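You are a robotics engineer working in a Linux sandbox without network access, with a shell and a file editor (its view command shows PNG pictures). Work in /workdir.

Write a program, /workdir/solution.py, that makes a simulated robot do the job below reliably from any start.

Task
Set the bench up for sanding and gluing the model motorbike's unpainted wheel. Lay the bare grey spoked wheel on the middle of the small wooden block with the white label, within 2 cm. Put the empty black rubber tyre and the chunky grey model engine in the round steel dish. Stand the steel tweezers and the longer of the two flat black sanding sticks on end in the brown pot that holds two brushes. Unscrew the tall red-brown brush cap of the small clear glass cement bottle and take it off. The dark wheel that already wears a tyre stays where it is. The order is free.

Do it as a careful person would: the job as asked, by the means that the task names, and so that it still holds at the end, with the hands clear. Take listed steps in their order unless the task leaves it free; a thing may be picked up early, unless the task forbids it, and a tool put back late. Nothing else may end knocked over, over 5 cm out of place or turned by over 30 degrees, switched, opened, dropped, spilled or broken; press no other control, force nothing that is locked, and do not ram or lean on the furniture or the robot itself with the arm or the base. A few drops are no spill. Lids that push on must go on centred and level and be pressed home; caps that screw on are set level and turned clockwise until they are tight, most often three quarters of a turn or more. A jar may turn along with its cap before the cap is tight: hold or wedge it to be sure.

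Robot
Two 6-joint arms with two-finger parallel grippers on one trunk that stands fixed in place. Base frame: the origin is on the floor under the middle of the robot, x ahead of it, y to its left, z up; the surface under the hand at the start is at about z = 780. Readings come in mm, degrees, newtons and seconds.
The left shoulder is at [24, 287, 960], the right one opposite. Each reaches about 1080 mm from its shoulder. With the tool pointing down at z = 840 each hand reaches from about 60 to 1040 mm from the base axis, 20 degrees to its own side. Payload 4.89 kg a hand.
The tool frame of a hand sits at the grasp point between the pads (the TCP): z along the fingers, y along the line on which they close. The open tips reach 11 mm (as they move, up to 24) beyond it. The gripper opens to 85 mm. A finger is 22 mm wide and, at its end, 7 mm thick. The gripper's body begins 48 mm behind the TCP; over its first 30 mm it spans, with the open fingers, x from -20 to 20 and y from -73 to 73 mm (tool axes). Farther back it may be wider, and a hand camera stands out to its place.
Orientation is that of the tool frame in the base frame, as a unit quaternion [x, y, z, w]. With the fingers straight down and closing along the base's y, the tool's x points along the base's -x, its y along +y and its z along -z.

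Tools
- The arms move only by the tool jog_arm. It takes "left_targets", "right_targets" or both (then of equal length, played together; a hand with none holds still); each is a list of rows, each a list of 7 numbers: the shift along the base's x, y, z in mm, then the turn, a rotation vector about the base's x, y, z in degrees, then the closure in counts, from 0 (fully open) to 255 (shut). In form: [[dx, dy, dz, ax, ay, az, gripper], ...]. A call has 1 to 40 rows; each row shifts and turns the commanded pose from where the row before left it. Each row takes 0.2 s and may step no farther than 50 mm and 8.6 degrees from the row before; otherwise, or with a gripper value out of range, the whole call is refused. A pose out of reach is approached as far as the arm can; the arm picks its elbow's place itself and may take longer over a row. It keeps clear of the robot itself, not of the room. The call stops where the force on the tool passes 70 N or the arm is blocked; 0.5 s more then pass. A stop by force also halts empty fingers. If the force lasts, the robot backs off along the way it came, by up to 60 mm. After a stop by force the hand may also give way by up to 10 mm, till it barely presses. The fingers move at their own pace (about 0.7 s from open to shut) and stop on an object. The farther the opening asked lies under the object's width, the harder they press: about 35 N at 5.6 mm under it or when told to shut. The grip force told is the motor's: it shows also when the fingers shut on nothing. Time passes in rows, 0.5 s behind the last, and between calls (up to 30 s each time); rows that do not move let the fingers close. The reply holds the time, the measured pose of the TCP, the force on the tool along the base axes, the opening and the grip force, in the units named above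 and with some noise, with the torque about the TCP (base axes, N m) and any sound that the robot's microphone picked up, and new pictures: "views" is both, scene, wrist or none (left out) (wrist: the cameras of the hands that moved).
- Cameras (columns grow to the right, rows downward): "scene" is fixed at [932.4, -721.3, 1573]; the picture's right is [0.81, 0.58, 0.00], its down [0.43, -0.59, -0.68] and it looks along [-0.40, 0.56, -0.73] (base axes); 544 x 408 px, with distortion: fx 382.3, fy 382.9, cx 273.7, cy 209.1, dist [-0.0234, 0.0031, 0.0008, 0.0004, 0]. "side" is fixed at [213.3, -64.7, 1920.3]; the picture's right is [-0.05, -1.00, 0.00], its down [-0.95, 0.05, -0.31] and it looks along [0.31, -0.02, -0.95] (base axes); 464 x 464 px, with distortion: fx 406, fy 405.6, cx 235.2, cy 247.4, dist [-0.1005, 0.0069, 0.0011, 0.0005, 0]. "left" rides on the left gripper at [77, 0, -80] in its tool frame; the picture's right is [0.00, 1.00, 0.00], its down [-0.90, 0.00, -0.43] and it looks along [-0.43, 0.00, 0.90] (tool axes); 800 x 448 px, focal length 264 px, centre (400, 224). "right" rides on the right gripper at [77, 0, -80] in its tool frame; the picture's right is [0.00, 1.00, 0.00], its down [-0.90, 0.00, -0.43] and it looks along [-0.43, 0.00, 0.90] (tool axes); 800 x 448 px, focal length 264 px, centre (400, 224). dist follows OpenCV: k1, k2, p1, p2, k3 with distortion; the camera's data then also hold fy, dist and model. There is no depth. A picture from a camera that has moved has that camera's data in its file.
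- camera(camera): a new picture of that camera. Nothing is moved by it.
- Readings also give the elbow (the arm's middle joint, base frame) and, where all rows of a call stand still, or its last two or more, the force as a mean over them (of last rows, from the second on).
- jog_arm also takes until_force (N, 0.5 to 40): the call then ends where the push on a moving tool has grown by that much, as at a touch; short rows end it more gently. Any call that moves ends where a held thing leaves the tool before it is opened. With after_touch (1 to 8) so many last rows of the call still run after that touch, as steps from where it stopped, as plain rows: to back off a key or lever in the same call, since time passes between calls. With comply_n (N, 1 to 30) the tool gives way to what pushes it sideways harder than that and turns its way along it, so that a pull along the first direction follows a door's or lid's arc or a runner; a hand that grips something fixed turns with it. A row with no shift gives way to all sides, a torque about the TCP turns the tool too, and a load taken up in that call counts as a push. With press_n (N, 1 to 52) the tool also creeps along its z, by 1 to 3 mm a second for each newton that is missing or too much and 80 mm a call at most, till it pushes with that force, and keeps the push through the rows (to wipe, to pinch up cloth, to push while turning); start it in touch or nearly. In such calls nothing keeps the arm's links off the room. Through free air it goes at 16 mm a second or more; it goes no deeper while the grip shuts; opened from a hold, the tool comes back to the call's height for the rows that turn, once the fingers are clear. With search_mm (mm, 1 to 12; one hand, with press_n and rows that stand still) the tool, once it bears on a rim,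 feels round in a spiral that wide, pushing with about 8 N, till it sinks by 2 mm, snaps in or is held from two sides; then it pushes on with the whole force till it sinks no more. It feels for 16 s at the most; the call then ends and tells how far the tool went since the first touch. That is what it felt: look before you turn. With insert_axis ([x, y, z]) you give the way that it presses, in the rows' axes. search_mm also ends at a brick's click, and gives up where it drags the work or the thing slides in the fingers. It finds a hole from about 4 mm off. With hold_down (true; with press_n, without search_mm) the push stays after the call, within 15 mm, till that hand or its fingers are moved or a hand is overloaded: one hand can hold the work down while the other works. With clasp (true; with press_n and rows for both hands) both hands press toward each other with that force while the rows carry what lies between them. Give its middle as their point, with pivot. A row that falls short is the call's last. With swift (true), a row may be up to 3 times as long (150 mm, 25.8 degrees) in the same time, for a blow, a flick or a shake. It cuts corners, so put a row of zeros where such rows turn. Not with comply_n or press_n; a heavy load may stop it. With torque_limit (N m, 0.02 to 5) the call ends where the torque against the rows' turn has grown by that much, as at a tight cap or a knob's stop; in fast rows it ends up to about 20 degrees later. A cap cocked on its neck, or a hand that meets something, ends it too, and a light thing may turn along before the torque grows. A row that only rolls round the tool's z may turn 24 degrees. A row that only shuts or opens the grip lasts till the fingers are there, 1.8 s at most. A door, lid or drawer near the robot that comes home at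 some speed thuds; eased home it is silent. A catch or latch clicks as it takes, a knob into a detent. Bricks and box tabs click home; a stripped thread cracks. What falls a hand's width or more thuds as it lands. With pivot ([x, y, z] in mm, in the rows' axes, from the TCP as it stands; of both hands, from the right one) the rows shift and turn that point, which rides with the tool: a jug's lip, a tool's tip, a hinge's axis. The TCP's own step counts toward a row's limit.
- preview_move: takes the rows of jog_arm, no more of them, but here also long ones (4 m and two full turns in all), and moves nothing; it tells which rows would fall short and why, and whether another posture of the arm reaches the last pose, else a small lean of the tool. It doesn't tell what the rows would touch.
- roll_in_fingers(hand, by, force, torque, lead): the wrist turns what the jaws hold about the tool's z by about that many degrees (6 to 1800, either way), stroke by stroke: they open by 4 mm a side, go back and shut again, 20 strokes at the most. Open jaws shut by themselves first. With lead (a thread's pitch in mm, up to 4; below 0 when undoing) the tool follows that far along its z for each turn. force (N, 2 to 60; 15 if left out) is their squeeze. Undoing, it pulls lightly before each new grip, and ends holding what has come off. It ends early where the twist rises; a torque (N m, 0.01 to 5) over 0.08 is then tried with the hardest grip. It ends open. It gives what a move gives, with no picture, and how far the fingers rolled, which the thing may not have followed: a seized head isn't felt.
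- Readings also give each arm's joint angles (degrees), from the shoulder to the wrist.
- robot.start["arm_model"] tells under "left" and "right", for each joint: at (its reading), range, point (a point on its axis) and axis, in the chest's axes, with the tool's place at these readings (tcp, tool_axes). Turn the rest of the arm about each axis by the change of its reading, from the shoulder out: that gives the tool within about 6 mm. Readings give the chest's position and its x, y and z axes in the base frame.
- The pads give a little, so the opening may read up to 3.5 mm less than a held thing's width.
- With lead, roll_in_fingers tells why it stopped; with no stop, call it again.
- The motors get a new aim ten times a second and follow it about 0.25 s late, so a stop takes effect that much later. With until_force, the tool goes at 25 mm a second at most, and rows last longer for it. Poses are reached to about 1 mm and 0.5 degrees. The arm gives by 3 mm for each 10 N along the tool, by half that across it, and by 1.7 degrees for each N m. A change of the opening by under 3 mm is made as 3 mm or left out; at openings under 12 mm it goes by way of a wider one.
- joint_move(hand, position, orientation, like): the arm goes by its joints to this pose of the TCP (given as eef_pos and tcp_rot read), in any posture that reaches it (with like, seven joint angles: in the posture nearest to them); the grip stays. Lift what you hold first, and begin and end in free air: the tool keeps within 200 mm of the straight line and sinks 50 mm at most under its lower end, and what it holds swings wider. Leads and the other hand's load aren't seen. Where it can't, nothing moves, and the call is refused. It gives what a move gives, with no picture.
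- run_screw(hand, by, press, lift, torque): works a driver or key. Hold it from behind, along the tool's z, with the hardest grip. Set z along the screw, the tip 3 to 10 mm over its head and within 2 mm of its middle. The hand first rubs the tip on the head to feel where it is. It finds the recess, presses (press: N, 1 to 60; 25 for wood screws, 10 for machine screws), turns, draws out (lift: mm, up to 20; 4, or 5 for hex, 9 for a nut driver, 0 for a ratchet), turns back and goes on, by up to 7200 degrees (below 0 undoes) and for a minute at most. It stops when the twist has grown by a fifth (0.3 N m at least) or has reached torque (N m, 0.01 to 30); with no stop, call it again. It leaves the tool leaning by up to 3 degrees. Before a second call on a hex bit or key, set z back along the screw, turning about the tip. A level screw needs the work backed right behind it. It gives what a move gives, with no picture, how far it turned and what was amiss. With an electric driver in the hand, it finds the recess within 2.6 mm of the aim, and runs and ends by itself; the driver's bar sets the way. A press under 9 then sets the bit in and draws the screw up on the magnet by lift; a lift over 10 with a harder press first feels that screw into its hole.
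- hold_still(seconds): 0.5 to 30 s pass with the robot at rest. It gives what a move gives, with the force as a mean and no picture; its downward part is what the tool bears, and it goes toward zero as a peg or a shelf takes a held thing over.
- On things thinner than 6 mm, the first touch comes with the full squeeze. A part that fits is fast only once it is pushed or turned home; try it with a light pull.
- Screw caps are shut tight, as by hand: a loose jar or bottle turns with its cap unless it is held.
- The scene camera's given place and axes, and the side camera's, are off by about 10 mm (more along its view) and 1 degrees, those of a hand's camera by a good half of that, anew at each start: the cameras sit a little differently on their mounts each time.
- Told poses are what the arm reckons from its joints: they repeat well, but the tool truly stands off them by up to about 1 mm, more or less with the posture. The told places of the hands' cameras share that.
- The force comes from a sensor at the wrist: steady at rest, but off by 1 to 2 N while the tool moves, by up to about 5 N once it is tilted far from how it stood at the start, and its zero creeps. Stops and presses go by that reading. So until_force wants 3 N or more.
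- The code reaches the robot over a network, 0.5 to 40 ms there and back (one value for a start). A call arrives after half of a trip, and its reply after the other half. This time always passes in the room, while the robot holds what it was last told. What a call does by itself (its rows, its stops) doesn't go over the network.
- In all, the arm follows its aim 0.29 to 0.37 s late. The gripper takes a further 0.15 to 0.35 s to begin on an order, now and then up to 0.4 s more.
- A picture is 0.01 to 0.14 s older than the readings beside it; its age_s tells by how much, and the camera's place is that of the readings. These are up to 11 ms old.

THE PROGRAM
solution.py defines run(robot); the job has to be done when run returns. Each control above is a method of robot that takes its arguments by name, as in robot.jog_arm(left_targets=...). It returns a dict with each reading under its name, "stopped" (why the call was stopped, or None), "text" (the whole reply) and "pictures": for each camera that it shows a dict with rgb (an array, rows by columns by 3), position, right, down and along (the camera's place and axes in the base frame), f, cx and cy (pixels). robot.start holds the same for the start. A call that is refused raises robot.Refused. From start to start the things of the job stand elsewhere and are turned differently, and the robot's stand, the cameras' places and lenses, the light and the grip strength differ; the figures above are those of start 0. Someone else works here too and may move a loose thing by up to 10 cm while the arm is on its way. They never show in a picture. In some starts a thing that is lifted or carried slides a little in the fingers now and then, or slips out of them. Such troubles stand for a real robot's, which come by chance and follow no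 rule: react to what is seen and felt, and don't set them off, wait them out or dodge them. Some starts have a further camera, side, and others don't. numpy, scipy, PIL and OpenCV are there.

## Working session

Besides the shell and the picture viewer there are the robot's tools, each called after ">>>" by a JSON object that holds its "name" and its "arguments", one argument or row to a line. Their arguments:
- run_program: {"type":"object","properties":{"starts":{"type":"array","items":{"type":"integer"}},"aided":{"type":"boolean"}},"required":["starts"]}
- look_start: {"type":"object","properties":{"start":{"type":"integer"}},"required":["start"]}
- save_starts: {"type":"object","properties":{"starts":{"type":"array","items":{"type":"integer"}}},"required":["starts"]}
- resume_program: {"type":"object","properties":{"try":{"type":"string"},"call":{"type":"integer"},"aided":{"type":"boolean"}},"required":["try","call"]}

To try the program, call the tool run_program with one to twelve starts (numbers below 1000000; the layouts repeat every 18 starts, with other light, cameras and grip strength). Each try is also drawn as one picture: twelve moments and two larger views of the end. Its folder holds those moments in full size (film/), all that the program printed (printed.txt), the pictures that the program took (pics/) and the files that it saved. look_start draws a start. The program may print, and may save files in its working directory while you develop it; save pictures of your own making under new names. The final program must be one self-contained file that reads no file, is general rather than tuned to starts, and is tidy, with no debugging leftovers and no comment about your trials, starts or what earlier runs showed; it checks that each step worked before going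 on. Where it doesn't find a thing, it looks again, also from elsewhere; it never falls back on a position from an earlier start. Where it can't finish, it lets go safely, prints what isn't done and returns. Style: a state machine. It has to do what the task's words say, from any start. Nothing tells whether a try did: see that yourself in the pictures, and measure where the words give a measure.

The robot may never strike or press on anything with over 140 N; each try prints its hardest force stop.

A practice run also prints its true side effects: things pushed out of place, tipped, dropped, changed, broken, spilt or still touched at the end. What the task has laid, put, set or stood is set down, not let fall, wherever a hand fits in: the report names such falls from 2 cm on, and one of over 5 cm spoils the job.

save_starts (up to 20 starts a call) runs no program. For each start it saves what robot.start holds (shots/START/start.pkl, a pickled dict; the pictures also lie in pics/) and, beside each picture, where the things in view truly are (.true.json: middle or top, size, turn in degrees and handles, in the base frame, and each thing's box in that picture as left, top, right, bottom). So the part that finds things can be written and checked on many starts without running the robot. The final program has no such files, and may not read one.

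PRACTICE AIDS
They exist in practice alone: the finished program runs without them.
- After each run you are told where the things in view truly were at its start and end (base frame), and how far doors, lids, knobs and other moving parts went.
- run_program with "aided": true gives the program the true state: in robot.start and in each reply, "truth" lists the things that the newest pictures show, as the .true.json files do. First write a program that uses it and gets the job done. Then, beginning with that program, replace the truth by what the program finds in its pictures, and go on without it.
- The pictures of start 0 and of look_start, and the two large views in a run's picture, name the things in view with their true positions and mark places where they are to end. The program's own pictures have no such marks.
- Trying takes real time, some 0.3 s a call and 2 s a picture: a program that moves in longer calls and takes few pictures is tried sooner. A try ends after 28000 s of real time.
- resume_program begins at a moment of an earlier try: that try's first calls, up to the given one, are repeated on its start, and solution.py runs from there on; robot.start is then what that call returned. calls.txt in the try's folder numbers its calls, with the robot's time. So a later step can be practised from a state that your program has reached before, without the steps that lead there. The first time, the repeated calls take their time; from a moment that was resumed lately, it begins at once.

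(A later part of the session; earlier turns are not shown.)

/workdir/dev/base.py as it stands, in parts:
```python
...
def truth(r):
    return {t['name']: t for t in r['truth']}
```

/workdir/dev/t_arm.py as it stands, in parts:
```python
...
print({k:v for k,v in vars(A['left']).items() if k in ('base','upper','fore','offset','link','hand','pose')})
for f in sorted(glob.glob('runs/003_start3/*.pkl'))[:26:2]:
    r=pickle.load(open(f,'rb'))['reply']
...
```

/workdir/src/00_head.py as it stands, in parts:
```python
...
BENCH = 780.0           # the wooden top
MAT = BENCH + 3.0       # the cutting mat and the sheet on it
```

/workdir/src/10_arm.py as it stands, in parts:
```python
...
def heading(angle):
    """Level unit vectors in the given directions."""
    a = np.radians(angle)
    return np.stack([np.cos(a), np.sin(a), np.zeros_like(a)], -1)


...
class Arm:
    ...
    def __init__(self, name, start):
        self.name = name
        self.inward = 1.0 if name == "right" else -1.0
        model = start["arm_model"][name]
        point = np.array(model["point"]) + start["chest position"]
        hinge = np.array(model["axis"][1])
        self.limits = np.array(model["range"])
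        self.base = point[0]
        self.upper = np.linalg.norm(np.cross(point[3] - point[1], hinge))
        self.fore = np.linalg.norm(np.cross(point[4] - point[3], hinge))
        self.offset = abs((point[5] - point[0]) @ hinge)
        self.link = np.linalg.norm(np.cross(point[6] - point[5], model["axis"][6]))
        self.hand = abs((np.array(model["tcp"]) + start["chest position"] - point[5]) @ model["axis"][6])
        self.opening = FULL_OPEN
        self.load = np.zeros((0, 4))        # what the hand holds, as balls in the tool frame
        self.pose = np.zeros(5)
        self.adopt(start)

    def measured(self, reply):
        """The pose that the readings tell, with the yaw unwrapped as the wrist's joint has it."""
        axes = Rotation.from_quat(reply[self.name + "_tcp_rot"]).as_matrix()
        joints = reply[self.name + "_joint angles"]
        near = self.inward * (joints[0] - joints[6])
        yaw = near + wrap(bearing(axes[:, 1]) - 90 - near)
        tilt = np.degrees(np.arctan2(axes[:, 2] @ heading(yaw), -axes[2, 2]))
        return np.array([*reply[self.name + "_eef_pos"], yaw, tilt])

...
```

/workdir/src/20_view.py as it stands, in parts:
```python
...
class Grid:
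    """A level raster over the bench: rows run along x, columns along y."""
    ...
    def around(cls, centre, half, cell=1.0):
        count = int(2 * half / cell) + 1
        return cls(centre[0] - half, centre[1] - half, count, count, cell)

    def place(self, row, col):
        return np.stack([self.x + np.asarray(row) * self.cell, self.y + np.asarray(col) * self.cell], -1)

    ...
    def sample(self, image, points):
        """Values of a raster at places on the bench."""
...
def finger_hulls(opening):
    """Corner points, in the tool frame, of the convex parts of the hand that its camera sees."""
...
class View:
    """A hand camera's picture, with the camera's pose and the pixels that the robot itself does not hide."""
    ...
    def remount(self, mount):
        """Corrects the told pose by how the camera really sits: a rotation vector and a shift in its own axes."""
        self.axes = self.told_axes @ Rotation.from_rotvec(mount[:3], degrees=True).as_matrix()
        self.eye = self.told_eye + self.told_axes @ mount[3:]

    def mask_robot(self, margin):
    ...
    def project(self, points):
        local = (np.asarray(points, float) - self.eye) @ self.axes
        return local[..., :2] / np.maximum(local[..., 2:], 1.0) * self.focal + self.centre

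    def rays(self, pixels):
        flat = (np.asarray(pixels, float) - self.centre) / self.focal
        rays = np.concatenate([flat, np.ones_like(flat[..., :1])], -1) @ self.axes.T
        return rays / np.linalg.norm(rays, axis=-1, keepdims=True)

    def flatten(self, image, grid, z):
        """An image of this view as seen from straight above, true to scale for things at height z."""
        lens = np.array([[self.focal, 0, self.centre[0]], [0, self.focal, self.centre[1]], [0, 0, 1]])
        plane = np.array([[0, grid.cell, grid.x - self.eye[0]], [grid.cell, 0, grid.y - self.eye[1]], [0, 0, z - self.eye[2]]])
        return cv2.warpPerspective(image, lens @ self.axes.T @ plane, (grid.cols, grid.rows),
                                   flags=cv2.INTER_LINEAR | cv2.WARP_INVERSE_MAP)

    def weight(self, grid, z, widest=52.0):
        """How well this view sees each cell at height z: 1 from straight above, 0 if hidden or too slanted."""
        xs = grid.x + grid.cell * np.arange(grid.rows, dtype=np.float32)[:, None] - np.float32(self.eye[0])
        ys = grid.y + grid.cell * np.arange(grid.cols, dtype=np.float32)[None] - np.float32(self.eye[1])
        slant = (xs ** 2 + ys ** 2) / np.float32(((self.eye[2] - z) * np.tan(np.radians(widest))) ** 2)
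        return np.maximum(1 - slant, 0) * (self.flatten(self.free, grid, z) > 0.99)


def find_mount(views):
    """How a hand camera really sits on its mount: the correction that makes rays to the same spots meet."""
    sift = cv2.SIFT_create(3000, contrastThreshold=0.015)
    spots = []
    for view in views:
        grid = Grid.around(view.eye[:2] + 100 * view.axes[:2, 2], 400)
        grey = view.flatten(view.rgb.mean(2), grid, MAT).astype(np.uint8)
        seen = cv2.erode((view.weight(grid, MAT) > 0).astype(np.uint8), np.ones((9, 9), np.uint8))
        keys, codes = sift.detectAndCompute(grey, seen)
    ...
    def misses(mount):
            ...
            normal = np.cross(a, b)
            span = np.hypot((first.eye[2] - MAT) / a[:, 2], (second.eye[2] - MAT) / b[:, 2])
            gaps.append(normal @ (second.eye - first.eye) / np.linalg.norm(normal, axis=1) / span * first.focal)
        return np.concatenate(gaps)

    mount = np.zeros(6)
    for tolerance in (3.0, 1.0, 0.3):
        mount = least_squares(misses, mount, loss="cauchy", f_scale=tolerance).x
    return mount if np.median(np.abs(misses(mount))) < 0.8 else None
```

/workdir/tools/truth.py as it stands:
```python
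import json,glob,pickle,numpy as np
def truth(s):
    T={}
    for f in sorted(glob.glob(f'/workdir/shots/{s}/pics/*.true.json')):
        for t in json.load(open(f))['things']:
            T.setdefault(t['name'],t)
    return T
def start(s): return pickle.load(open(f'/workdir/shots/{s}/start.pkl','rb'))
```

>>> {"name": "run_program", "arguments": {
  "starts": [1,3,13],
  "aided": true
}}

```text
start 1: the program ran to its end; ended at 124 s after 104 calls; force stops 0; side effects: none; picture: runs/004_start1/film.png
truly, at the start (base frame, mm): grey spoked wheel middle [571.0, 105.0, 791.0], turned -141.0 degrees; wooden display base middle [426.0, 330.0, 789.0], turned 98.0 degrees; black rubber tyre middle [737.0, 172.0, 790.0]; dish top [259.0, 68.0, 794.0], turned -68.0 degrees; grey model engine middle [589.0, -30.0, 796.0], turned -48.0 degrees; steel tweezers middle [486.0, 8.0, 785.0], turned 52.0 degrees; brush pot middle [220.0, -187.0, 822.0], turned -155.0 degrees; broad sanding stick middle [752.0, -250.0, 785.0], turned -154.0 degrees; glass cement bottle middle [779.0, -138.0, 806.0], turned -94.0 degrees; lamp head middle [690.0, 468.0, 1173.0], turned to 0.0 degrees (shut -25.0, open 45.0); timer dial middle [525.0, -335.0, 828.0], turned to 0.0 degrees (shut 0.0, open 355.0); left mouse button middle [603.0, -200.0, 810.0], turned to -0.0 degrees (shut 0.0, open 2.0); right mouse button middle [606.0, -235.0, 810.0], turned to -0.0 degrees (shut 0.0, open 2.0); black computer mouse middle [580.0, -219.0, 801.0], turned -87.0 degrees; scroll wheel middle [612.0, -217.0, 802.0], turned to 0.0 degrees (shut 0.0, open 360.0); kitchen timer middle [525.0, -335.0, 797.0], turned -90.0 degrees
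truly, at the end (base frame, mm): grey spoked wheel middle [571.0, 105.0, 791.0], turned -141.0 degrees; wooden display base middle [426.0, 330.0, 789.0], turned 98.0 degrees; black rubber tyre middle [737.0, 172.0, 790.0]; dish top [259.0, 68.0, 794.0], turned -68.0 degrees; grey model engine middle [589.0, -30.0, 796.0], turned -48.0 degrees; steel tweezers middle [486.0, 8.0, 785.0], turned 52.0 degrees; brush pot middle [220.0, -187.0, 822.0], turned -155.0 degrees; broad sanding stick middle [752.0, -250.0, 785.0], turned -154.0 degrees; glass cement bottle middle [779.0, -138.0, 806.0], turned -94.0 degrees; wooden stirrer middle [507.0, 605.0, 781.0], turned -88.0 degrees; yellow paint brush middle [542.0, 590.0, 782.0], turned -96.0 degrees; pencil middle [550.0, -575.0, 784.0], turned -2.0 degrees; blue paint brush middle [581.0, 615.0, 783.0], turned -85.0 degrees; magnifying glass middle [600.0, -700.0, 789.0], turned -20.0 degrees; red paint brush middle [616.0, 605.0, 782.0], turned -92.0 degrees; lamp head middle [690.0, 468.0, 1173.0], turned to 0.0 degrees (shut -25.0, open 45.0)
truly, parts that move: lamp head turns from -25 (shut) to 45 (open) degrees: 0 at the start, 0 to 0 on the way, 0 at the end; timer dial turns from 0 (shut) to 355 (open) degrees: 0 at the start, 0 to 0 on the way, 0 at the end; left mouse button turns from 0 (shut) to 2 (open) degrees: -0 at the start, -0 to -0 on the way, -0 at the end; right mouse button turns from 0 (shut) to 2 (open) degrees: -0 at the start, -0 to -0 on the way, -0 at the end; scroll wheel turns from 0 (shut) to 360 (open) degrees: 0 at the start, 0 to 0 on the way, 0 at the end; tweezer leg turns from 0 (shut) to 6 (open) degrees: -0 at the start, -0 to -0 on the way, -0 at the end; nipper handle turns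 from 0 (shut) to 18 (open) degrees: -0 at the start, -0 to -0 on the way, -0 at the end; turntable switch turns from 0 (shut) to 24 (open) degrees: -0 at the start, -0 to -0 on the way, -0 at the end
left [ -0.77885901   0.24945208   0.07517845   0.66899364   0.75799127
 -10.32392977]
right [ 0.23938384 -0.40678064  0.23410686 -0.65003642  1.60529442  0.40267913]

start 3: the program ran to its end; ended at 129 s after 104 calls; force stops 0; side effects: none; picture: runs/004_start3/film.png
truly, at the start (base frame, mm): grey spoked wheel middle [780.0, 26.0, 791.0], turned -75.0 degrees; wooden display base middle [461.0, 285.0, 789.0], turned -155.0 degrees; black rubber tyre middle [787.0, 172.0, 790.0]; dish top [320.0, -42.0, 794.0], turned -100.0 degrees; grey model engine middle [797.0, 103.0, 796.0], turned -96.0 degrees; steel tweezers middle [686.0, 26.0, 788.0], turned -128.0 degrees; brush pot middle [490.0, -149.0, 822.0], turned 87.0 degrees; broad sanding stick middle [802.0, -250.0, 785.0], turned -154.0 degrees; glass cement bottle middle [829.0, -138.0, 806.0], turned -94.0 degrees; lamp head middle [740.0, 468.0, 1173.0], turned to 0.0 degrees (shut -25.0, open 45.0); white paint brush middle [502.0, -133.0, 848.0], turned 177.0 degrees; green paint brush middle [480.0, -132.0, 848.0], turned 178.0 degrees; narrow sprue middle [698.0, 257.0, 787.0], turned -90.0 degrees; timer dial middle [575.0, -335.0, 828.0], turned to 0.0 degrees (shut 0.0, open 355.0); left mouse button middle [653.0, -200.0, 810.0], turned to -0.0 degrees (shut 0.0, open 2.0); right mouse button middle [656.0, -235.0, 810.0], turned to -0.0 degrees (shut 0.0, open 2.0)
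truly, at the end (base frame, mm): grey spoked wheel middle [780.0, 26.0, 791.0], turned -75.0 degrees; wooden display base middle [461.0, 285.0, 789.0], turned -155.0 degrees; black rubber tyre middle [787.0, 172.0, 790.0]; dish top [320.0, -42.0, 794.0], turned -100.0 degrees; grey model engine middle [797.0, 103.0, 796.0], turned -96.0 degrees; steel tweezers middle [686.0, 26.0, 788.0], turned -128.0 degrees; brush pot middle [490.0, -149.0, 822.0], turned 87.0 degrees; broad sanding stick middle [802.0, -250.0, 785.0], turned -154.0 degrees; glass cement bottle middle [829.0, -138.0, 806.0], turned -94.0 degrees; wooden stirrer middle [557.0, 605.0, 781.0], turned -88.0 degrees; yellow paint brush middle [592.0, 590.0, 782.0], turned -96.0 degrees; pencil middle [600.0, -575.0, 784.0], turned -2.0 degrees; blue paint brush middle [631.0, 615.0, 783.0], turned -85.0 degrees; magnifying glass middle [650.0, -700.0, 789.0], turned -20.0 degrees; red paint brush middle [666.0, 605.0, 782.0], turned -92.0 degrees
truly, parts that move: lamp head turns from -25 (shut) to 45 (open) degrees: 0 at the start, 0 to 0 on the way, 0 at the end; timer dial turns from 0 (shut) to 355 (open) degrees: 0 at the start, 0 to 0 on the way, 0 at the end; left mouse button turns from 0 (shut) to 2 (open) degrees: -0 at the start, -0 to -0 on the way, -0 at the end; right mouse button turns from 0 (shut) to 2 (open) degrees: -0 at the start, -0 to -0 on the way, -0 at the end; tweezer leg turns from 0 (shut) to 6 (open) degrees: -0 at the start, -0 to -0 on the way, -0 at the end; scroll wheel turns from 0 (shut) to 360 (open) degrees: 0 at the start, 0 to 0 on the way, 0 at the end; nipper handle turns from 0 (shut) to 18 (open) degrees: -0 at the start, -0 to -0 on the way, -0 at the end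; turntable switch turns from 0 (shut) to 24 (open) degrees: -0 at the start, -0 to -0 on the way, -0 at the end
left [ 0.43845624 -0.11785956  0.56029715 -0.72460824 -1.30802267  1.48860711]
right [-0.01886532  0.26180947 -0.10714408  0.45179992  6.92191179 -1.37021889]

start 13: the program ran to its end; ended at 128 s after 96 calls; force stops 0; side effects: none; picture: runs/004_start13/film.png
truly, at the start (base frame, mm): grey spoked wheel middle [871.0, 200.0, 791.0], turned -82.0 degrees; wooden display base middle [545.0, 427.0, 789.0], turned 20.0 degrees; black rubber tyre middle [887.0, 322.0, 790.0]; dish top [399.0, 127.0, 794.0], turned -51.0 degrees; grey model engine middle [783.0, 216.0, 796.0], turned 26.0 degrees; steel tweezers middle [745.0, 107.0, 788.0], turned 117.0 degrees; brush pot middle [377.0, -154.0, 822.0], turned -167.0 degrees; broad sanding stick middle [902.0, -100.0, 785.0], turned -154.0 degrees; glass cement bottle middle [929.0, 12.0, 806.0], turned -94.0 degrees; timer dial middle [675.0, -185.0, 828.0], turned to 0.0 degrees (shut 0.0, open 355.0); white paint brush middle [358.0, -147.0, 848.0], turned -77.0 degrees; green paint brush middle [363.0, -168.0, 848.0], turned -77.0 degrees; lamp head middle [840.0, 618.0, 1173.0], turned to 0.0 degrees (shut -25.0, open 45.0); kitchen timer middle [675.0, -185.0, 797.0], turned -90.0 degrees; black computer mouse middle [730.0, -69.0, 801.0], turned -87.0 degrees; left mouse button middle [753.0, -51.0, 810.0], turned to -0.0 degrees (shut 0.0, open 2.0)
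truly, at the end (base frame, mm): grey spoked wheel middle [871.0, 200.0, 791.0], turned -82.0 degrees; wooden display base middle [545.0, 427.0, 789.0], turned 20.0 degrees; black rubber tyre middle [887.0, 322.0, 790.0]; dish top [399.0, 127.0, 794.0], turned -51.0 degrees; grey model engine middle [783.0, 216.0, 796.0], turned 26.0 degrees; steel tweezers middle [745.0, 107.0, 788.0], turned 117.0 degrees; brush pot middle [377.0, -154.0, 822.0], turned -167.0 degrees; broad sanding stick middle [902.0, -100.0, 785.0], turned -154.0 degrees; glass cement bottle middle [929.0, 12.0, 806.0], turned -94.0 degrees
truly, parts that move: timer dial turns from 0 (shut) to 355 (open) degrees: 0 at the start, 0 to 0 on the way, 0 at the end; lamp head turns from -25 (shut) to 45 (open) degrees: 0 at the start, 0 to 0 on the way, 0 at the end; left mouse button turns from 0 (shut) to 2 (open) degrees: -0 at the start, -0 to -0 on the way, -0 at the end; tweezer leg turns from 0 (shut) to 6 (open) degrees: -0 at the start, -0 to -0 on the way, -0 at the end; right mouse button turns from 0 (shut) to 2 (open) degrees: -0 at the start, -0 to -0 on the way, -0 at the end; scroll wheel turns from 0 (shut) to 360 (open) degrees: 0 at the start, 0 to 0 on the way, 0 at the end; nipper handle turns from 0 (shut) to 18 (open) degrees: -0 at the start, -0 to -0 on the way, -0 at the end; turntable switch turns from 0 (shut) to 24 (open) degrees: -0 at the start, -0 to -0 on the way, -0 at the end
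left [-0.26586847  0.82591644  0.199827    4.25843806 -3.97700017  8.89580295]
right [-0.39180529  0.65717264  0.17776977  3.09747738  0.48568511 -1.61714386]
no view black rubber tyre
```

```bash
cd /workdir; ls runs
```

```text
002_start0
003_start3
004_start1
004_start13
004_start3
```

```bash
cd /workdir; cat > tools/data.py <<'E'
import sys,pickle,glob,os,time; sys.path.insert(0,'/workdir/tools')
from truth import *
def source(*parts):
    return ''.join(open(f).read() for f in sorted(glob.glob('/workdir/src/*.py')) if not parts or os.path.basename(f)[:2] in parts)
exec(source())
def load(run):
    d=pickle.load(open(f'/workdir/runs/{run}/views.pkl','rb')); out={}
    for k,vs in d['views'].items():
        out[k]=[]
        for s in vs:
            v=View.__new__(View); v.__dict__.update(s); v.rgb=v.rgb.astype(np.float32); v.remount(d['mounts'][v.hand]); v.mask_robot(13); out[k].append(v)
    return out,d['mounts']
def show(name,im,gamma=0.75):
    im=np.clip(im,0,255).astype(np.float32)
    cv2.imwrite(f'/workdir/view/{name}.png',(255*(im[...,::-1]/255.)**gamma).astype(np.uint8) if im.ndim==3 else im.astype(np.uint8))
E
cat > dev/t_cal.py <<'E'
import sys; sys.path.insert(0,'tools')
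from data import *
import data
V,M=load('004_start3')
ns={}; exec(source().replace("    return mount if np.median","    print('   med',np.median(np.abs(misses(mount))).round(3),len(misses(mount)),'old',np.median(np.abs(misses(OLD))).round(3))\n    return mount if np.median"),ns)
old=np.load('dev/m3.npy')
for h,o in zip(('right','left'),old):
    ns['OLD']=o
    print(h,'old',o.round(2))
    print(ns['find_mount']([v for v in V['survey'] if v.hand==h]).round(2))
    print(ns['find_mount']([v for k,vs in V.items() for v in vs[::2] if v.hand==h and k!='survey']).round(2))
V,M=load('004_start3')
v=V['survey'][4]; w=V['survey'][8]
show('a',np.vstack([x.rgb*(0.6+0.4*x.free[...,None])+np.array([0,0,60])*(1-x.free[...,None]) for x in (v,w)]))
E
python3 dev/t_cal.py
```

```text
right old [ 0.16  0.63 -0.86 -1.33  6.55 -3.32]
   med 0.211 1400 old 1.214
[ 0.01  0.28 -0.08  0.25  7.05 -1.19]
   med 0.216 1260 old 1.132
[-0.05  0.23 -0.24  1.27  7.81 -1.86]
left old [ 0.24 -0.1   0.75 -0.47 -3.16  3.24]
   med 0.24 2894 old 0.486
[ 0.38 -0.12  0.58 -0.69 -1.58  1.3 ]
   med 0.258 474 old 0.428
[ 0.18 -0.11  0.52 -0.11 -4.35  4.67]
```

View /workdir/view/a.png

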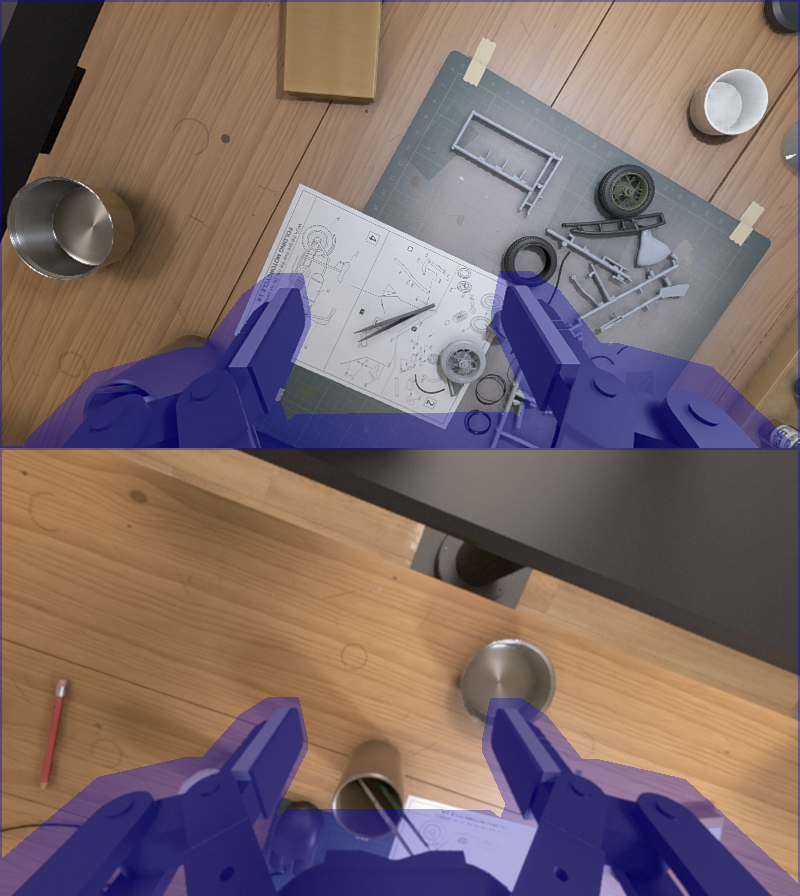

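```bash
cd /workdir; cat > dev/t_cal2.py <<'E'
import sys; sys.path.insert(0,'tools')
from data import *
for h in ('right','left'):
    a,b,c=[cv2.imread(f'{r}/pics/000_{h}.png').astype(float) for r in ('runs/003_start3','runs/004_start3','shots/3')]
    print(h,np.abs(a-b).mean(),np.abs(a-c).mean())
V,M=load('004_start3')
ns={}; exec(source().replace("    return mount if np.median","    print('   med',np.median(np.abs(misses(mount))).round(3),len(misses(mount)),'other',np.median(np.abs(misses(OLD))).round(3))\n    return mount if np.median"),ns)
for h,t in (('right','calR'),('left','calL')):
    ns['OLD']=M[h]
    vs=[]
    for f in sorted(glob.glob(f'runs/003_start3/*{t}.pkl')):
        d=pickle.load(open(f,'rb')); p=np.array(d['reply'][h+'_eef_pos']); R=Rotation.from_quat(d['reply'][h+'_tcp_rot']).as_matrix()
        vs.append(View(d['pic'],h,[p+x@R.T for x in finger_hulls(85)],np.array([[0,0,5000.,1]])))
        print((d['pic']['position']-p)@R, (np.array([d['pic'][k] for k in ('right','down','along')])@R).round(4).tolist())
    print(h,ns['find_mount'](vs).round(2),M[h].round(2))
E
python3 dev/t_cal2.py
```

```text
right 7.533482142857142e-05 6.603422619047619e-05
left 0.0004557291666666667 0.0003097098214285714
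[ 77.15884848   1.24115152 -79.3484823 ] [[0.0015, 1.0, 0.0], [-0.9023, 0.0013, -0.431], [-0.431, 0.0006, 0.9023]]
[ 76.14119057   0.76802378 -79.43084563] [[-0.0005, 1.0, 0.0014], [-0.9021, 0.0002, -0.4315], [-0.4315, -0.0015, 0.902]]
[ 77.89016368   0.47174877 -79.84628893] [[0.0015, 1.0, -0.0009], [-0.9026, 0.001, -0.4303], [-0.4303, 0.0014, 0.9026]]
[ 77.1607577    1.07852203 -79.26250224] [[0.0003, 1.0, -0.0011], [-0.9018, -0.0002, -0.4324], [-0.4324, 0.001, 0.9018]]
[ 76.    0.1 -79.4] [[0.0022, 1.0, 0.0016], [-0.9025, 0.0026, -0.4307], [-0.4307, -0.0005, 0.9025]]
   med 0.213 974 other 0.392
right [ 0.21  0.6  -0.9  -1.14  6.77 -3.27] [-0.02  0.26 -0.11  0.45  6.92 -1.37]
[ 76.24049472  -0.45264049 -79.45264049] [[0.0024, 1.0, 0.0001], [-0.9027, 0.0021, -0.4303], [-0.4303, 0.001, 0.9027]]
[ 76.16195259   0.59511521 -79.7227873 ] [[0.0028, 1.0001, 0.0008], [-0.9021, 0.0029, -0.4315], [-0.4315, 0.0005, 0.9021]]
[ 76.59741784  -0.74118261 -79.20521592] [[0.0011, 1.0, 0.0009], [-0.9028, 0.0014, -0.43], [-0.43, -0.0004, 0.9029]]
[ 76.61782033  -0.23613861 -79.11955413] [[0.0006, 1.0, 0.0001], [-0.9017, 0.0006, -0.4324], [-0.4325, 0.0002, 0.9017]]
[ 76.62290358   0.49213287 -79.18496355] [[0.0027, 1.0, 0.0001], [-0.9031, 0.0024, -0.4296], [-0.4296, 0.0011, 0.9031]]
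   med 0.242 687 other 0.369
left [ 0.28 -0.16  0.65 -0.23 -2.81  3.31] [ 0.44 -0.12  0.56 -0.72 -1.31  1.49]
```

```bash
cd /workdir; cat > dev/t_cal3.py <<'E'
import sys; sys.path.insert(0,'tools')
from data import *
def matches(views):
    sift = cv2.SIFT_create(3000, contrastThreshold=0.015)
    spots = []
    for view in views:
        view.remount(np.zeros(6))
        grid = Grid.around(view.eye[:2] + 100 * view.axes[:2, 2], 400)
        grey = view.flatten(view.rgb.mean(2), grid, MAT).astype(np.uint8)
        seen = cv2.erode((view.weight(grid, MAT) > 0).astype(np.uint8), np.ones((9, 9), np.uint8))
        keys, codes = sift.detectAndCompute(grey, seen)
        places = np.array([[*grid.place(k.pt[1], k.pt[0]), MAT] for k in keys]).reshape(-1, 3)
        spots.append((places, view.rays(view.project(places))@view.axes, codes))
    rows=[]
    for (i, a), (j, b) in itertools.combinations(enumerate(spots), 2):
        near = (np.linalg.norm(a[0][:, None, :2] - b[0][None, :, :2], axis=2) < 40).astype(np.uint8)
        ms = [m[0] for m in cv2.BFMatcher().knnMatch(a[2], b[2], 2, mask=near) if len(m) == 2 and m[0].distance < 0.6 * m[1].distance]
        if len(ms) > 8: rows+=[[i,j,*a[1][m.queryIdx],*b[1][m.trainIdx]] for m in ms]
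    return np.array(rows)
def solve(views,rows,sr=0.06,st=0.5,plane=0):
    I,J=rows[:,0].astype(int),rows[:,1].astype(int); R0=np.array([v.told_axes for v in views]); p0=np.array([v.told_eye for v in views]); n=len(views)
    def res(x,full=False):
        m=x[:6]+x[6:].reshape(n,6)*[sr,sr,sr,st,st,st]
        R=R0@Rotation.from_rotvec(m[:,:3],degrees=True).as_matrix(); p=p0+np.einsum('nij,nj->ni',R0,m[:,3:])
        a=np.einsum('nij,nj->ni',R[I],rows[:,2:5]); b=np.einsum('nij,nj->ni',R[J],rows[:,5:8])
        d=(p[I]+a*((MAT-1-p[I,2])/a[:,2])[:,None]-p[J]-b*((MAT-1-p[J,2])/b[:,2])[:,None])[:,:2]
        par=(a/a[:,2:]-b/b[:,2:])[:,:2]; L=np.linalg.norm(par,axis=1)
        e=(d[:,0]*par[:,1]-d[:,1]*par[:,0])/L/0.35; h=np.sum(d*par,1)/L/(0.5+2.5*L)
        if full: return e,np.sum(d*par,1)/L**2
        rob=lambda r: np.sign(r)*np.sqrt(4*np.log1p(r*r/4))
        return np.concatenate([rob(e),plane*rob(h),x[6:],x[:6]/[1,1,1,6,6,6]])
    r=least_squares(res,np.zeros(6+6*n),max_nfev=40)
    sd=np.sqrt(np.diag(np.linalg.inv(r.jac.T@r.jac)))[:6]
    e,h=res(r.x,True)
    return r.x[:6].round(2),sd.round(2),(np.median(abs(e))*.35).round(2),np.median(h).round(1),r.x[6:].std().round(2)
V,M=load('004_start3')
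for h,t in (('right','calR'),('left','calL')):
    vs=[]
    for f in sorted(glob.glob(f'runs/003_start3/*{t}.pkl')):
        d=pickle.load(open(f,'rb')); p=np.array(d['reply'][h+'_eef_pos']); R=Rotation.from_quat(d['reply'][h+'_tcp_rot']).as_matrix()
        vs.append(View(d['pic'],h,[p+x@R.T for x in finger_hulls(85)],np.array([[0,0,5000.,1]])))
    sv=[v for v in V['survey'] if v.hand==h]
    for name,s in (('old',vs),('survey',sv),('both',vs+sv)):
        rows=matches(s)
        for pl in (0,0.3):
            t0=time.time(); print(h,name,pl,*solve(s,rows,plane=pl),round(time.time()-t0,1))
E
python3 dev/t_cal3.py
```

```text
right old 0 [-0.01  0.19 -0.18 -0.11  7.85  7.38] [0.05 0.09 0.14 0.57 0.63 1.69] 0.24 -2.6 1.37 0.5
right old 0.3 [ 0.02  0.24 -0.27 -0.61  6.85  8.75] [0.05 0.09 0.14 0.55 0.37 1.64] 0.25 -0.3 1.38 0.6
right survey 0 [-0.03  0.26 -0.24  0.7   7.37 -3.56] [0.04 0.04 0.07 0.34 0.51 1.25] 0.31 -4.1 0.55 0.9
right survey 0.3 [ 0.    0.24 -0.18  0.63  6.57 -1.04] [0.04 0.04 0.06 0.34 0.35 0.49] 0.3 -0.6 0.56 0.6
right both 0 [-0.01  0.22 -0.22  0.77  7.22 -1.34] [0.03 0.03 0.05 0.23 0.35 0.65] 0.3 -2.4 0.94 23.2
right both 0.3 [ 0.03  0.22 -0.19  0.65  6.53  0.21] [0.03 0.03 0.05 0.23 0.22 0.34] 0.3 -0.2 1.0 12.4
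left old 0 [ 0.25 -0.15  0.78  0.51 -1.   10.25] [0.05 0.08 0.13 0.54 0.68 1.72] 0.25 -4.4 1.1 0.3
left old 0.3 [ 0.28 -0.18  0.82  0.83 -2.86 10.98] [0.05 0.08 0.13 0.54 0.4  1.72] 0.25 -0.5 1.03 0.5
left survey 0 [ 0.31 -0.16  0.68 -0.53 -1.84  0.26] [0.04 0.04 0.07 0.33 0.49 1.22] 0.36 -5.4 1.08 1.2
left survey 0.3 [ 0.36 -0.14  0.59 -0.41 -3.09  4.06] [0.04 0.04 0.06 0.32 0.32 0.43] 0.36 -0.5 1.03 1.1
left both 0 [ 0.26 -0.12  0.7  -0.75 -1.98  2.41] [0.03 0.03 0.05 0.23 0.34 0.64] 0.3 -3.8 1.26 6.8
left both 0.3 [ 0.32 -0.12  0.65 -0.55 -3.16  4.93] [0.03 0.03 0.05 0.23 0.22 0.33] 0.3 -0.3 1.29 6.7
```

```bash
cd /workdir; cat > dev/t_cal4.py <<'E'
exec(open('dev/t_cal3.py').read().split('def solve')[0])
def solve(views,rows,sr=0.06,st=0.5,plane=0,lens=0):
    I,J=rows[:,0].astype(int),rows[:,1].astype(int); R0=np.array([v.told_axes for v in views]); p0=np.array([v.told_eye for v in views]); n=len(views)
    def res(x,full=False):
        m=x[:6]+x[8:].reshape(n,6)*[sr,sr,sr,st,st,st]
        R=R0@Rotation.from_rotvec(m[:,:3],degrees=True).as_matrix(); p=p0+np.einsum('nij,nj->ni',R0,m[:,3:])
        def un(r):
            q=r[:,:2]/r[:,2:]; return np.c_[q*(1+lens*(x[6]*.01+x[7]*.01*(q**2).sum(1,keepdims=True))),np.ones(len(q))]
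        a=np.einsum('nij,nj->ni',R[I],un(rows[:,2:5])); b=np.einsum('nij,nj->ni',R[J],un(rows[:,5:8]))
        d=(p[I]+a*((MAT-1-p[I,2])/a[:,2])[:,None]-p[J]-b*((MAT-1-p[J,2])/b[:,2])[:,None])[:,:2]
        par=(a/a[:,2:]-b/b[:,2:])[:,:2]; L=np.linalg.norm(par,axis=1)
        e=(d[:,0]*par[:,1]-d[:,1]*par[:,0])/L/0.35*300/((p[I,2]+p[J,2])/2-MAT); h=np.sum(d*par,1)/L/(0.5+2.5*L)
        if full: return e,-np.sum(d*par,1)/L**2+MAT-1,p[I]+a*((MAT-1-p[I,2])/a[:,2])[:,None]
        rob=lambda r: np.sign(r)*np.sqrt(4*np.log1p(r*r/4))
        return np.concatenate([rob(e),plane*rob(h),x[6:],x[:6]/[1,1,1,6,6,6]])
    r=least_squares(res,np.zeros(8+6*n),max_nfev=15)
    sd=np.sqrt(np.diag(np.linalg.inv(r.jac.T@r.jac)))[:8]
    e,h,P=res(r.x,True)
    return r.x[:8].round(2),sd.round(2)[5:],(np.median(abs(e))*.35).round(2),np.percentile(h,[20,50,80]).round(1),r.x[8:].std().round(2)
for run in ('004_start3','004_start1','004_start13'):
  V,M=load(run)
  for h in ('right','left'):
    sv=[v for v in V['survey'] if v.hand==h]
    rows=matches(sv)
    for pl,lens in ((0,0),(0,1),(.3,1)):
        print(run,h,pl,lens,*solve(sv,rows,plane=pl,lens=lens))
E
python3 dev/t_cal4.py
```

```text
004_start3 right 0 0 [ 1.000e-02  3.200e-01 -4.700e-01  1.030e+00  1.075e+01 -1.383e+01
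 -0.000e+00 -0.000e+00] [1.25 1.   1.  ] 0.3 [794.7 798.5 804.9] 1.35
004_start3 right 0 1 [  0.     0.35  -0.5    0.89  10.7  -16.34  -0.78  -0.17] [1.37 0.17 0.04] 0.3 [795.2 798.9 805.1] 1.37
004_start3 right 0.3 1 [-0.01  0.28 -0.21  0.57  6.84 -4.8  -0.8  -0.13] [0.67 0.16 0.04] 0.31 [780.2 783.4 788.6] 0.45
004_start3 left 0 0 [  0.37  -0.29   1.12  -1.13   4.43 -19.25  -0.     0.  ] [1.21 1.   1.  ] 0.33 [807.4 810.3 815.6] 2.76
004_start3 left 0 1 [  0.4   -0.3    1.2   -1.1    4.76 -21.44  -0.58  -0.23] [1.28 0.12 0.04] 0.33 [808.6 811.5 816.8] 2.85
004_start3 left 0.3 1 [ 0.39 -0.16  0.66 -0.53 -2.47  1.05 -0.36 -0.12] [0.5  0.1  0.03] 0.35 [780.6 783.4 788.1] 0.87
004_start1 right 0 0 [  0.37  -0.26  -0.26  -0.24   8.78 -20.6   -0.     0.  ] [1.2 1.  1. ] 0.39 [806.2 809.2 814.2] 2.44
004_start1 right 0 1 [  0.4   -0.24  -0.32  -0.36   8.81 -22.35  -0.71  -0.23] [1.23 0.1  0.04] 0.38 [806.4 809.4 814.5] 2.5
004_start1 right 0.3 1 [ 0.34 -0.4   0.17 -0.76  2.11 -2.51 -0.72 -0.19] [0.5  0.09 0.03] 0.41 [780.8 783.8 788.4] 0.7
004_start1 left 0 0 [ -0.68   0.1    0.55   0.19   7.75 -30.53  -0.     0.  ] [1.21 1.   1.  ] 0.3 [806.8 809.3 814.8] 2.51
004_start1 left 0 1 [ -0.67   0.07   0.65   0.23   8.   -34.06  -0.9   -0.26] [1.3  0.12 0.04] 0.29 [808.7 811.1 816.6] 2.63
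004_start1 left 0.3 1 [ -0.71   0.22   0.08   0.89   0.7  -11.52  -0.58  -0.11] [0.53 0.11 0.04] 0.31 [780.6 783.1 788.1] 0.72
004_start13 right 0 0 [ -0.33   0.72  -0.19   3.58   5.04 -15.49   0.     0.  ] [1.24 1.   1.  ] 0.48 [797.8 799.2 808.5] 1.62
004_start13 right 0 1 [ -0.38   0.77  -0.24   3.29   4.92 -20.24  -1.43  -0.26] [1.35 0.16 0.04] 0.47 [798.9 800.3 809.1] 1.76
004_start13 right 0.3 1 [-0.42  0.67  0.1   3.12  0.35 -6.39 -1.27 -0.19] [0.66 0.16 0.04] 0.48 [781.6 783.  790.6] 0.69
004_start13 left 0 0 [ -0.2    0.63   0.88   3.29   5.19 -19.51   0.    -0.  ] [1.2 1.  1. ] 0.4 [814.3 816.  819.7] 3.52
004_start13 left 0 1 [ -0.22   0.6    1.03   3.21   5.42 -25.13  -1.5   -0.36] [1.29 0.13 0.03] 0.4 [817.  818.8 822.4] 3.63
004_start13 left 0.3 1 [-0.2   0.78  0.31  4.09 -3.49  4.09 -0.99 -0.22] [0.52 0.12 0.03] 0.45 [781.3 783.  786.2] 0.8
```

```bash
cd /workdir; python3 - <<'E'
s=open('src/20_view.py').read()
s=s[:s.index('def find_mount')]+'''def shared_spots(views):
    """Spots of the bench that two views share, as rows: the two views, the ray of each in its own axes, the height."""
    sift = cv2.SIFT_create(3000, contrastThreshold=0.015)
    spots = []
    for view in views:
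        grid = Grid.around(view.eye[:2] + 100 * view.axes[:2, 2], 400)
        colour = view.flatten(view.rgb, grid, MAT)
        seen = cv2.erode((view.weight(grid, MAT) > 0).astype(np.uint8), np.ones((9, 9), np.uint8))
        keys, codes = sift.detectAndCompute(colour.mean(2).astype(np.uint8), seen)
        places = np.array([[*grid.place(k.pt[1], k.pt[0]), MAT] for k in keys]).reshape(-1, 3)
        red, _, blue = grid.sample(cv2.blur(colour, (9, 9)), places).T
        spots.append((places, view.rays(view.project(places)) @ view.axes, codes, np.where(red > 1.5 * blue, BENCH, MAT)))
    rows = []
    for (i, a), (j, b) in itertools.combinations(enumerate(spots), 2):
        if min(len(a[0]), len(b[0])) < 10:
            continue
        near = (np.linalg.norm(a[0][:, None, :2] - b[0][None, :, :2], axis=2) < 40).astype(np.uint8)
        matches = [m[0] for m in cv2.BFMatcher().knnMatch(a[2], b[2], 2, mask=near)
                   if len(m) == 2 and m[0].distance < 0.6 * m[1].distance]
        if len(matches) > 8:
            rows += [[i, j, *a[1][m.queryIdx], *b[1][m.trainIdx], a[3][m.queryIdx]] for m in matches]
    return np.array(rows).reshape(-1, 9)


def adjust(views, mount, doubt):
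    """Corrects the views' poses so that their rays to shared spots meet on the bench.

    All share one mount, within doubt of the given one; each may be off a little on its own as well.
    Returns the mount, or None if the views do not agree."""
    rows = shared_spots(views)
    if len(rows) < 40:
        return None
    first, second, level = rows[:, 0].astype(int), rows[:, 1].astype(int), rows[:, 8]
    told_axes, told_eyes = np.array([v.told_axes for v in views]), np.array([v.told_eye for v in views])

    def mounts(unknown):
        return mount + unknown[:6] * np.repeat(doubt, 3) + unknown[6:].reshape(-1, 6) * np.repeat([0.06, 0.5], 3)

    def misses(unknown):
        """Pixels by which the second view misses each spot: across and along the line of its unknown height."""
        each = mounts(unknown)
        axes = told_axes @ Rotation.from_rotvec(each[:, :3], degrees=True).as_matrix()
        eyes = told_eyes + np.einsum("nij,nj->ni", told_axes, each[:, 3:])
        ray = np.einsum("nij,nj->ni", axes[first], rows[:, 2:5])
        pixels = []
        for z in (level, level + 1):
            spot = eyes[first] + ray * ((z - eyes[first, 2]) / ray[:, 2])[:, None]
            local = np.einsum("nji,nj->ni", axes[second], spot - eyes[second])
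            pixels.append((local[:, :2] / local[:, 2:] - rows[:, 5:7] / rows[:, 7:8]) * views[0].focal)
        miss, drift = pixels[0], pixels[1] - pixels[0]
        rate = np.linalg.norm(drift, axis=1) + 1e-9
        return (miss[:, 0] * drift[:, 1] - miss[:, 1] * drift[:, 0]) / rate, np.sum(miss * drift, 1) / rate / (1 + 3 * rate)

    def costs(unknown, tolerance):
        miss = np.concatenate(misses(unknown)) / tolerance
        return np.concatenate([np.sign(miss) * np.sqrt(np.log1p(miss ** 2)), unknown])

    unknown = np.zeros(6 + 6 * len(views))
    for tolerance in (3.0, 0.5):
        unknown = least_squares(costs, unknown, args=(tolerance,), max_nfev=12).x
    if np.median(np.abs(misses(unknown)[0])) > 0.9:
        return None
    for view, each in zip(views, mounts(unknown)):
        view.remount(each)
    return mount + unknown[:6] * np.repeat(doubt, 3)
'''
open('src/20_view.py','w').write(s)
E
cat >> tools/data.py <<'E'
def loadc(run):
    f=f'/workdir/runs/{run}/cal.pkl'; V,M=load(run)
    if not os.path.exists(f):
        for h in M:
            sv=[v for v in V['survey'] if v.hand==h]
            for v in sv: v.remount(np.zeros(6))
            M[h]=adjust(sv,np.zeros(6),(1,6))
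        pickle.dump((M,[(v.eye,v.axes) for v in V['survey']]),open(f,'wb'))
    M,P=pickle.load(open(f,'rb'))
    for k,vs in V.items():
        for v in vs: v.remount(M[v.hand])
    for v,(e,a) in zip(V['survey'],P): v.eye,v.axes=e,a
    for k,vs in V.items():
        for v in vs: v.mask_robot(13)
    return V,M
E
cat > dev/t_acc.py <<'E'
import sys; sys.path.insert(0,'tools')
from data import *
def fit_circle(views,c,r,z):
    G=[(cv2.Sobel(g,-1,1,0),cv2.Sobel(g,-1,0,1)) for g in [cv2.GaussianBlur(np.log(v.rgb+8),(0,0),0.8) for v in views]]
    a=np.arange(0,360,4.)
    def cost(x):
        s=0
        for v,(gx,gy) in zip(views,G):
            P=np.array([x[0],x[1],x[3]])+x[2]*heading(a); u=v.project(P); n=v.project(P+heading(a))-u; n/=np.linalg.norm(n,axis=1,keepdims=True)
            sm=lambda im: cv2.remap(im,u[None,:,0].astype(np.float32),u[None,:,1].astype(np.float32),cv2.INTER_CUBIC)[0]
            s+=(np.sqrt(np.linalg.norm(sm(gx)*n[:,:1]+sm(gy)*n[:,1:],axis=1))*sm(v.free)).mean()
        return -s
    x0=np.array([c[0],c[1],r,z]); return minimize(cost,x0,method='Nelder-Mead',options=dict(initial_simplex=np.vstack([x0,x0+np.eye(4)*1.]))).x
for run in ('004_start3','004_start1','004_start13'):
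    t0=time.time(); V,M=loadc(run); T=truth(int(run.split('start')[1])); T['steel parts dish']=dict(centre=T['dish']['top']); print(run,{k:m.round(2) for k,m in M.items()},round(time.time()-t0,1))
    for n,r,z in (('brush pot',40,865),('steel parts dish',54,821),('grey spoked wheel',28,791),('grey spoked wheel',20,797),('black rubber tyre',31,790),('black rubber tyre',20,793),('glass cement bottle',11,839)):
        if n in V:
            x=fit_circle(V[n],T[n]['centre'],r,z); print('  ',n,(x[:2]-T[n]['centre'][:2]).round(1),x[2:].round(1))
E
python3 dev/t_acc.py
```

```text
004_start3 {'left': array([ 0.38, -0.15,  0.6 , -0.61, -2.6 ,  2.43]), 'right': array([ 0.02,  0.27, -0.16,  0.61,  6.95, -2.14])} 21.3
   brush pot [-0.3  1.2] [ 35.3 865.6]
   steel parts dish [ 1.2 -0.7] [ 54.7 821. ]
   grey spoked wheel [ 0.9 -0.1] [ 28.  790.7]
   grey spoked wheel [0.8 0.7] [ 18.8 795.9]
   black rubber tyre [0.5 0.2] [ 30.9 790.5]
   black rubber tyre [0.6 0.1] [ 21.2 794.6]
   glass cement bottle [0.1 1.6] [ 11.8 839.7]
004_start1 {'left': array([-0.64,  0.19,  0.03,  0.83,  0.95, -9.83]), 'right': array([ 0.32, -0.41,  0.26, -0.56,  1.81,  0.58])} 25.1
   brush pot [ 1.5 -0.2] [ 36.7 866.4]
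   steel parts dish [-1.3 -0.2] [ 54.9 821. ]
   grey spoked wheel [-0.8  0.7] [ 27.8 790.7]
   grey spoked wheel [-0.7  1. ] [ 19.  795.8]
   black rubber tyre [-1.5  0.7] [ 30.7 790.7]
   black rubber tyre [-1.3  0.6] [ 21.1 794.4]
   glass cement bottle [ 0.4 -0.9] [ 11.8 840. ]
004_start13 {'left': array([-0.26,  0.83,  0.24,  4.16, -3.77,  8.35]), 'right': array([-0.38,  0.68,  0.18,  3.15,  0.14, -0.74])} 22.1
   brush pot [-0.6 -1.2] [ 35.6 864.6]
   steel parts dish [-0.4  0.4] [ 54.3 822.2]
   grey spoked wheel [-1.   0.6] [ 27.4 793.8]
   grey spoked wheel [-0.9  0. ] [ 19.6 797.4]
   glass cement bottle [ 0. -1.] [ 11.8 840.3]
```

```bash
cd /workdir; cat > dev/t_sweep.py <<'E'
import sys; sys.path.insert(0,'tools')
from data import *
def prep(v,sigma):
    L=np.log(cv2.GaussianBlur(v.rgb,(0,0),0.7)+10)
    m=cv2.GaussianBlur(L*v.free[...,None],(0,0),sigma)/(cv2.GaussianBlur(v.free,(0,0),sigma)[...,None]+1e-3)
    return L-m
def sweep(views,grid,levels,win=2.0,sigma=6):
    P=[prep(v,sigma) for v in views]; C=[];cols=[]
    for z in levels:
        s0=0;s1=0;s2=0;w2=0;col=0
        for v,p in zip(views,P):
            w=v.weight(grid,z); 
            if not w.any(): continue
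            f=v.flatten(p,grid,z); s0=s0+w; w2=w2+w*w; s1=s1+f*w[...,None]; s2=s2+(f*f).sum(2)*w; col=col+v.flatten(v.rgb,grid,z)*w[...,None]
        e=1e-6
        # pairwise products vs energy
        sq=sum((v.flatten(p,grid,z)**2).sum(2)*v.weight(grid,z)**2 for v,p in zip(views,P))
        cross=(s1*s1).sum(2)-sq; energy=s0*s2-sq; pairs=s0*s0-w2
        b=lambda x:cv2.GaussianBlur(x,(0,0),win/grid.cell)
        C.append(b(cross/(pairs+e))/(b(energy/(pairs+e))+0.002)); cols.append(col/(s0[...,None]+e))
    return np.array(C),np.array(cols)
def cm(h,lo=778,hi=820): return cv2.applyColorMap(np.clip((h-lo)/(hi-lo)*255,0,255).astype(np.uint8),cv2.COLORMAP_TURBO)[...,::-1].astype(np.float32)
if __name__=='__main__':
  rows=[]
  for run in ('004_start3','004_start1'):
    V,M=loadc(run); T=truth(int(run.split('start')[1]))
    a=[];b=[]
    for n in ('broad sanding stick','steel tweezers','grey model engine','black rubber tyre'):
        g=Grid.around(T[n]['centre'],90,0.5); lv=np.arange(779,845,1.5); t0=time.time()
        C,cols=sweep(V[n],g,lv); k=C.argmax(0); print(time.time()-t0)
        a.append(np.take_along_axis(cols,k[None,...,None],0)[0]); b.append(cm(lv[k])*np.clip(C.max(0)*2,0,1)[...,None])
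    rows+=[np.hstack(a),np.hstack(b)]
  show('a',np.vstack(rows))
E
python3 dev/t_sweep.py
```

```text
9.865552186965942
10.650282621383667
9.92400336265564
9.653514862060547
10.036173105239868
10.453510284423828
10.874134302139282
9.49167275428772
```

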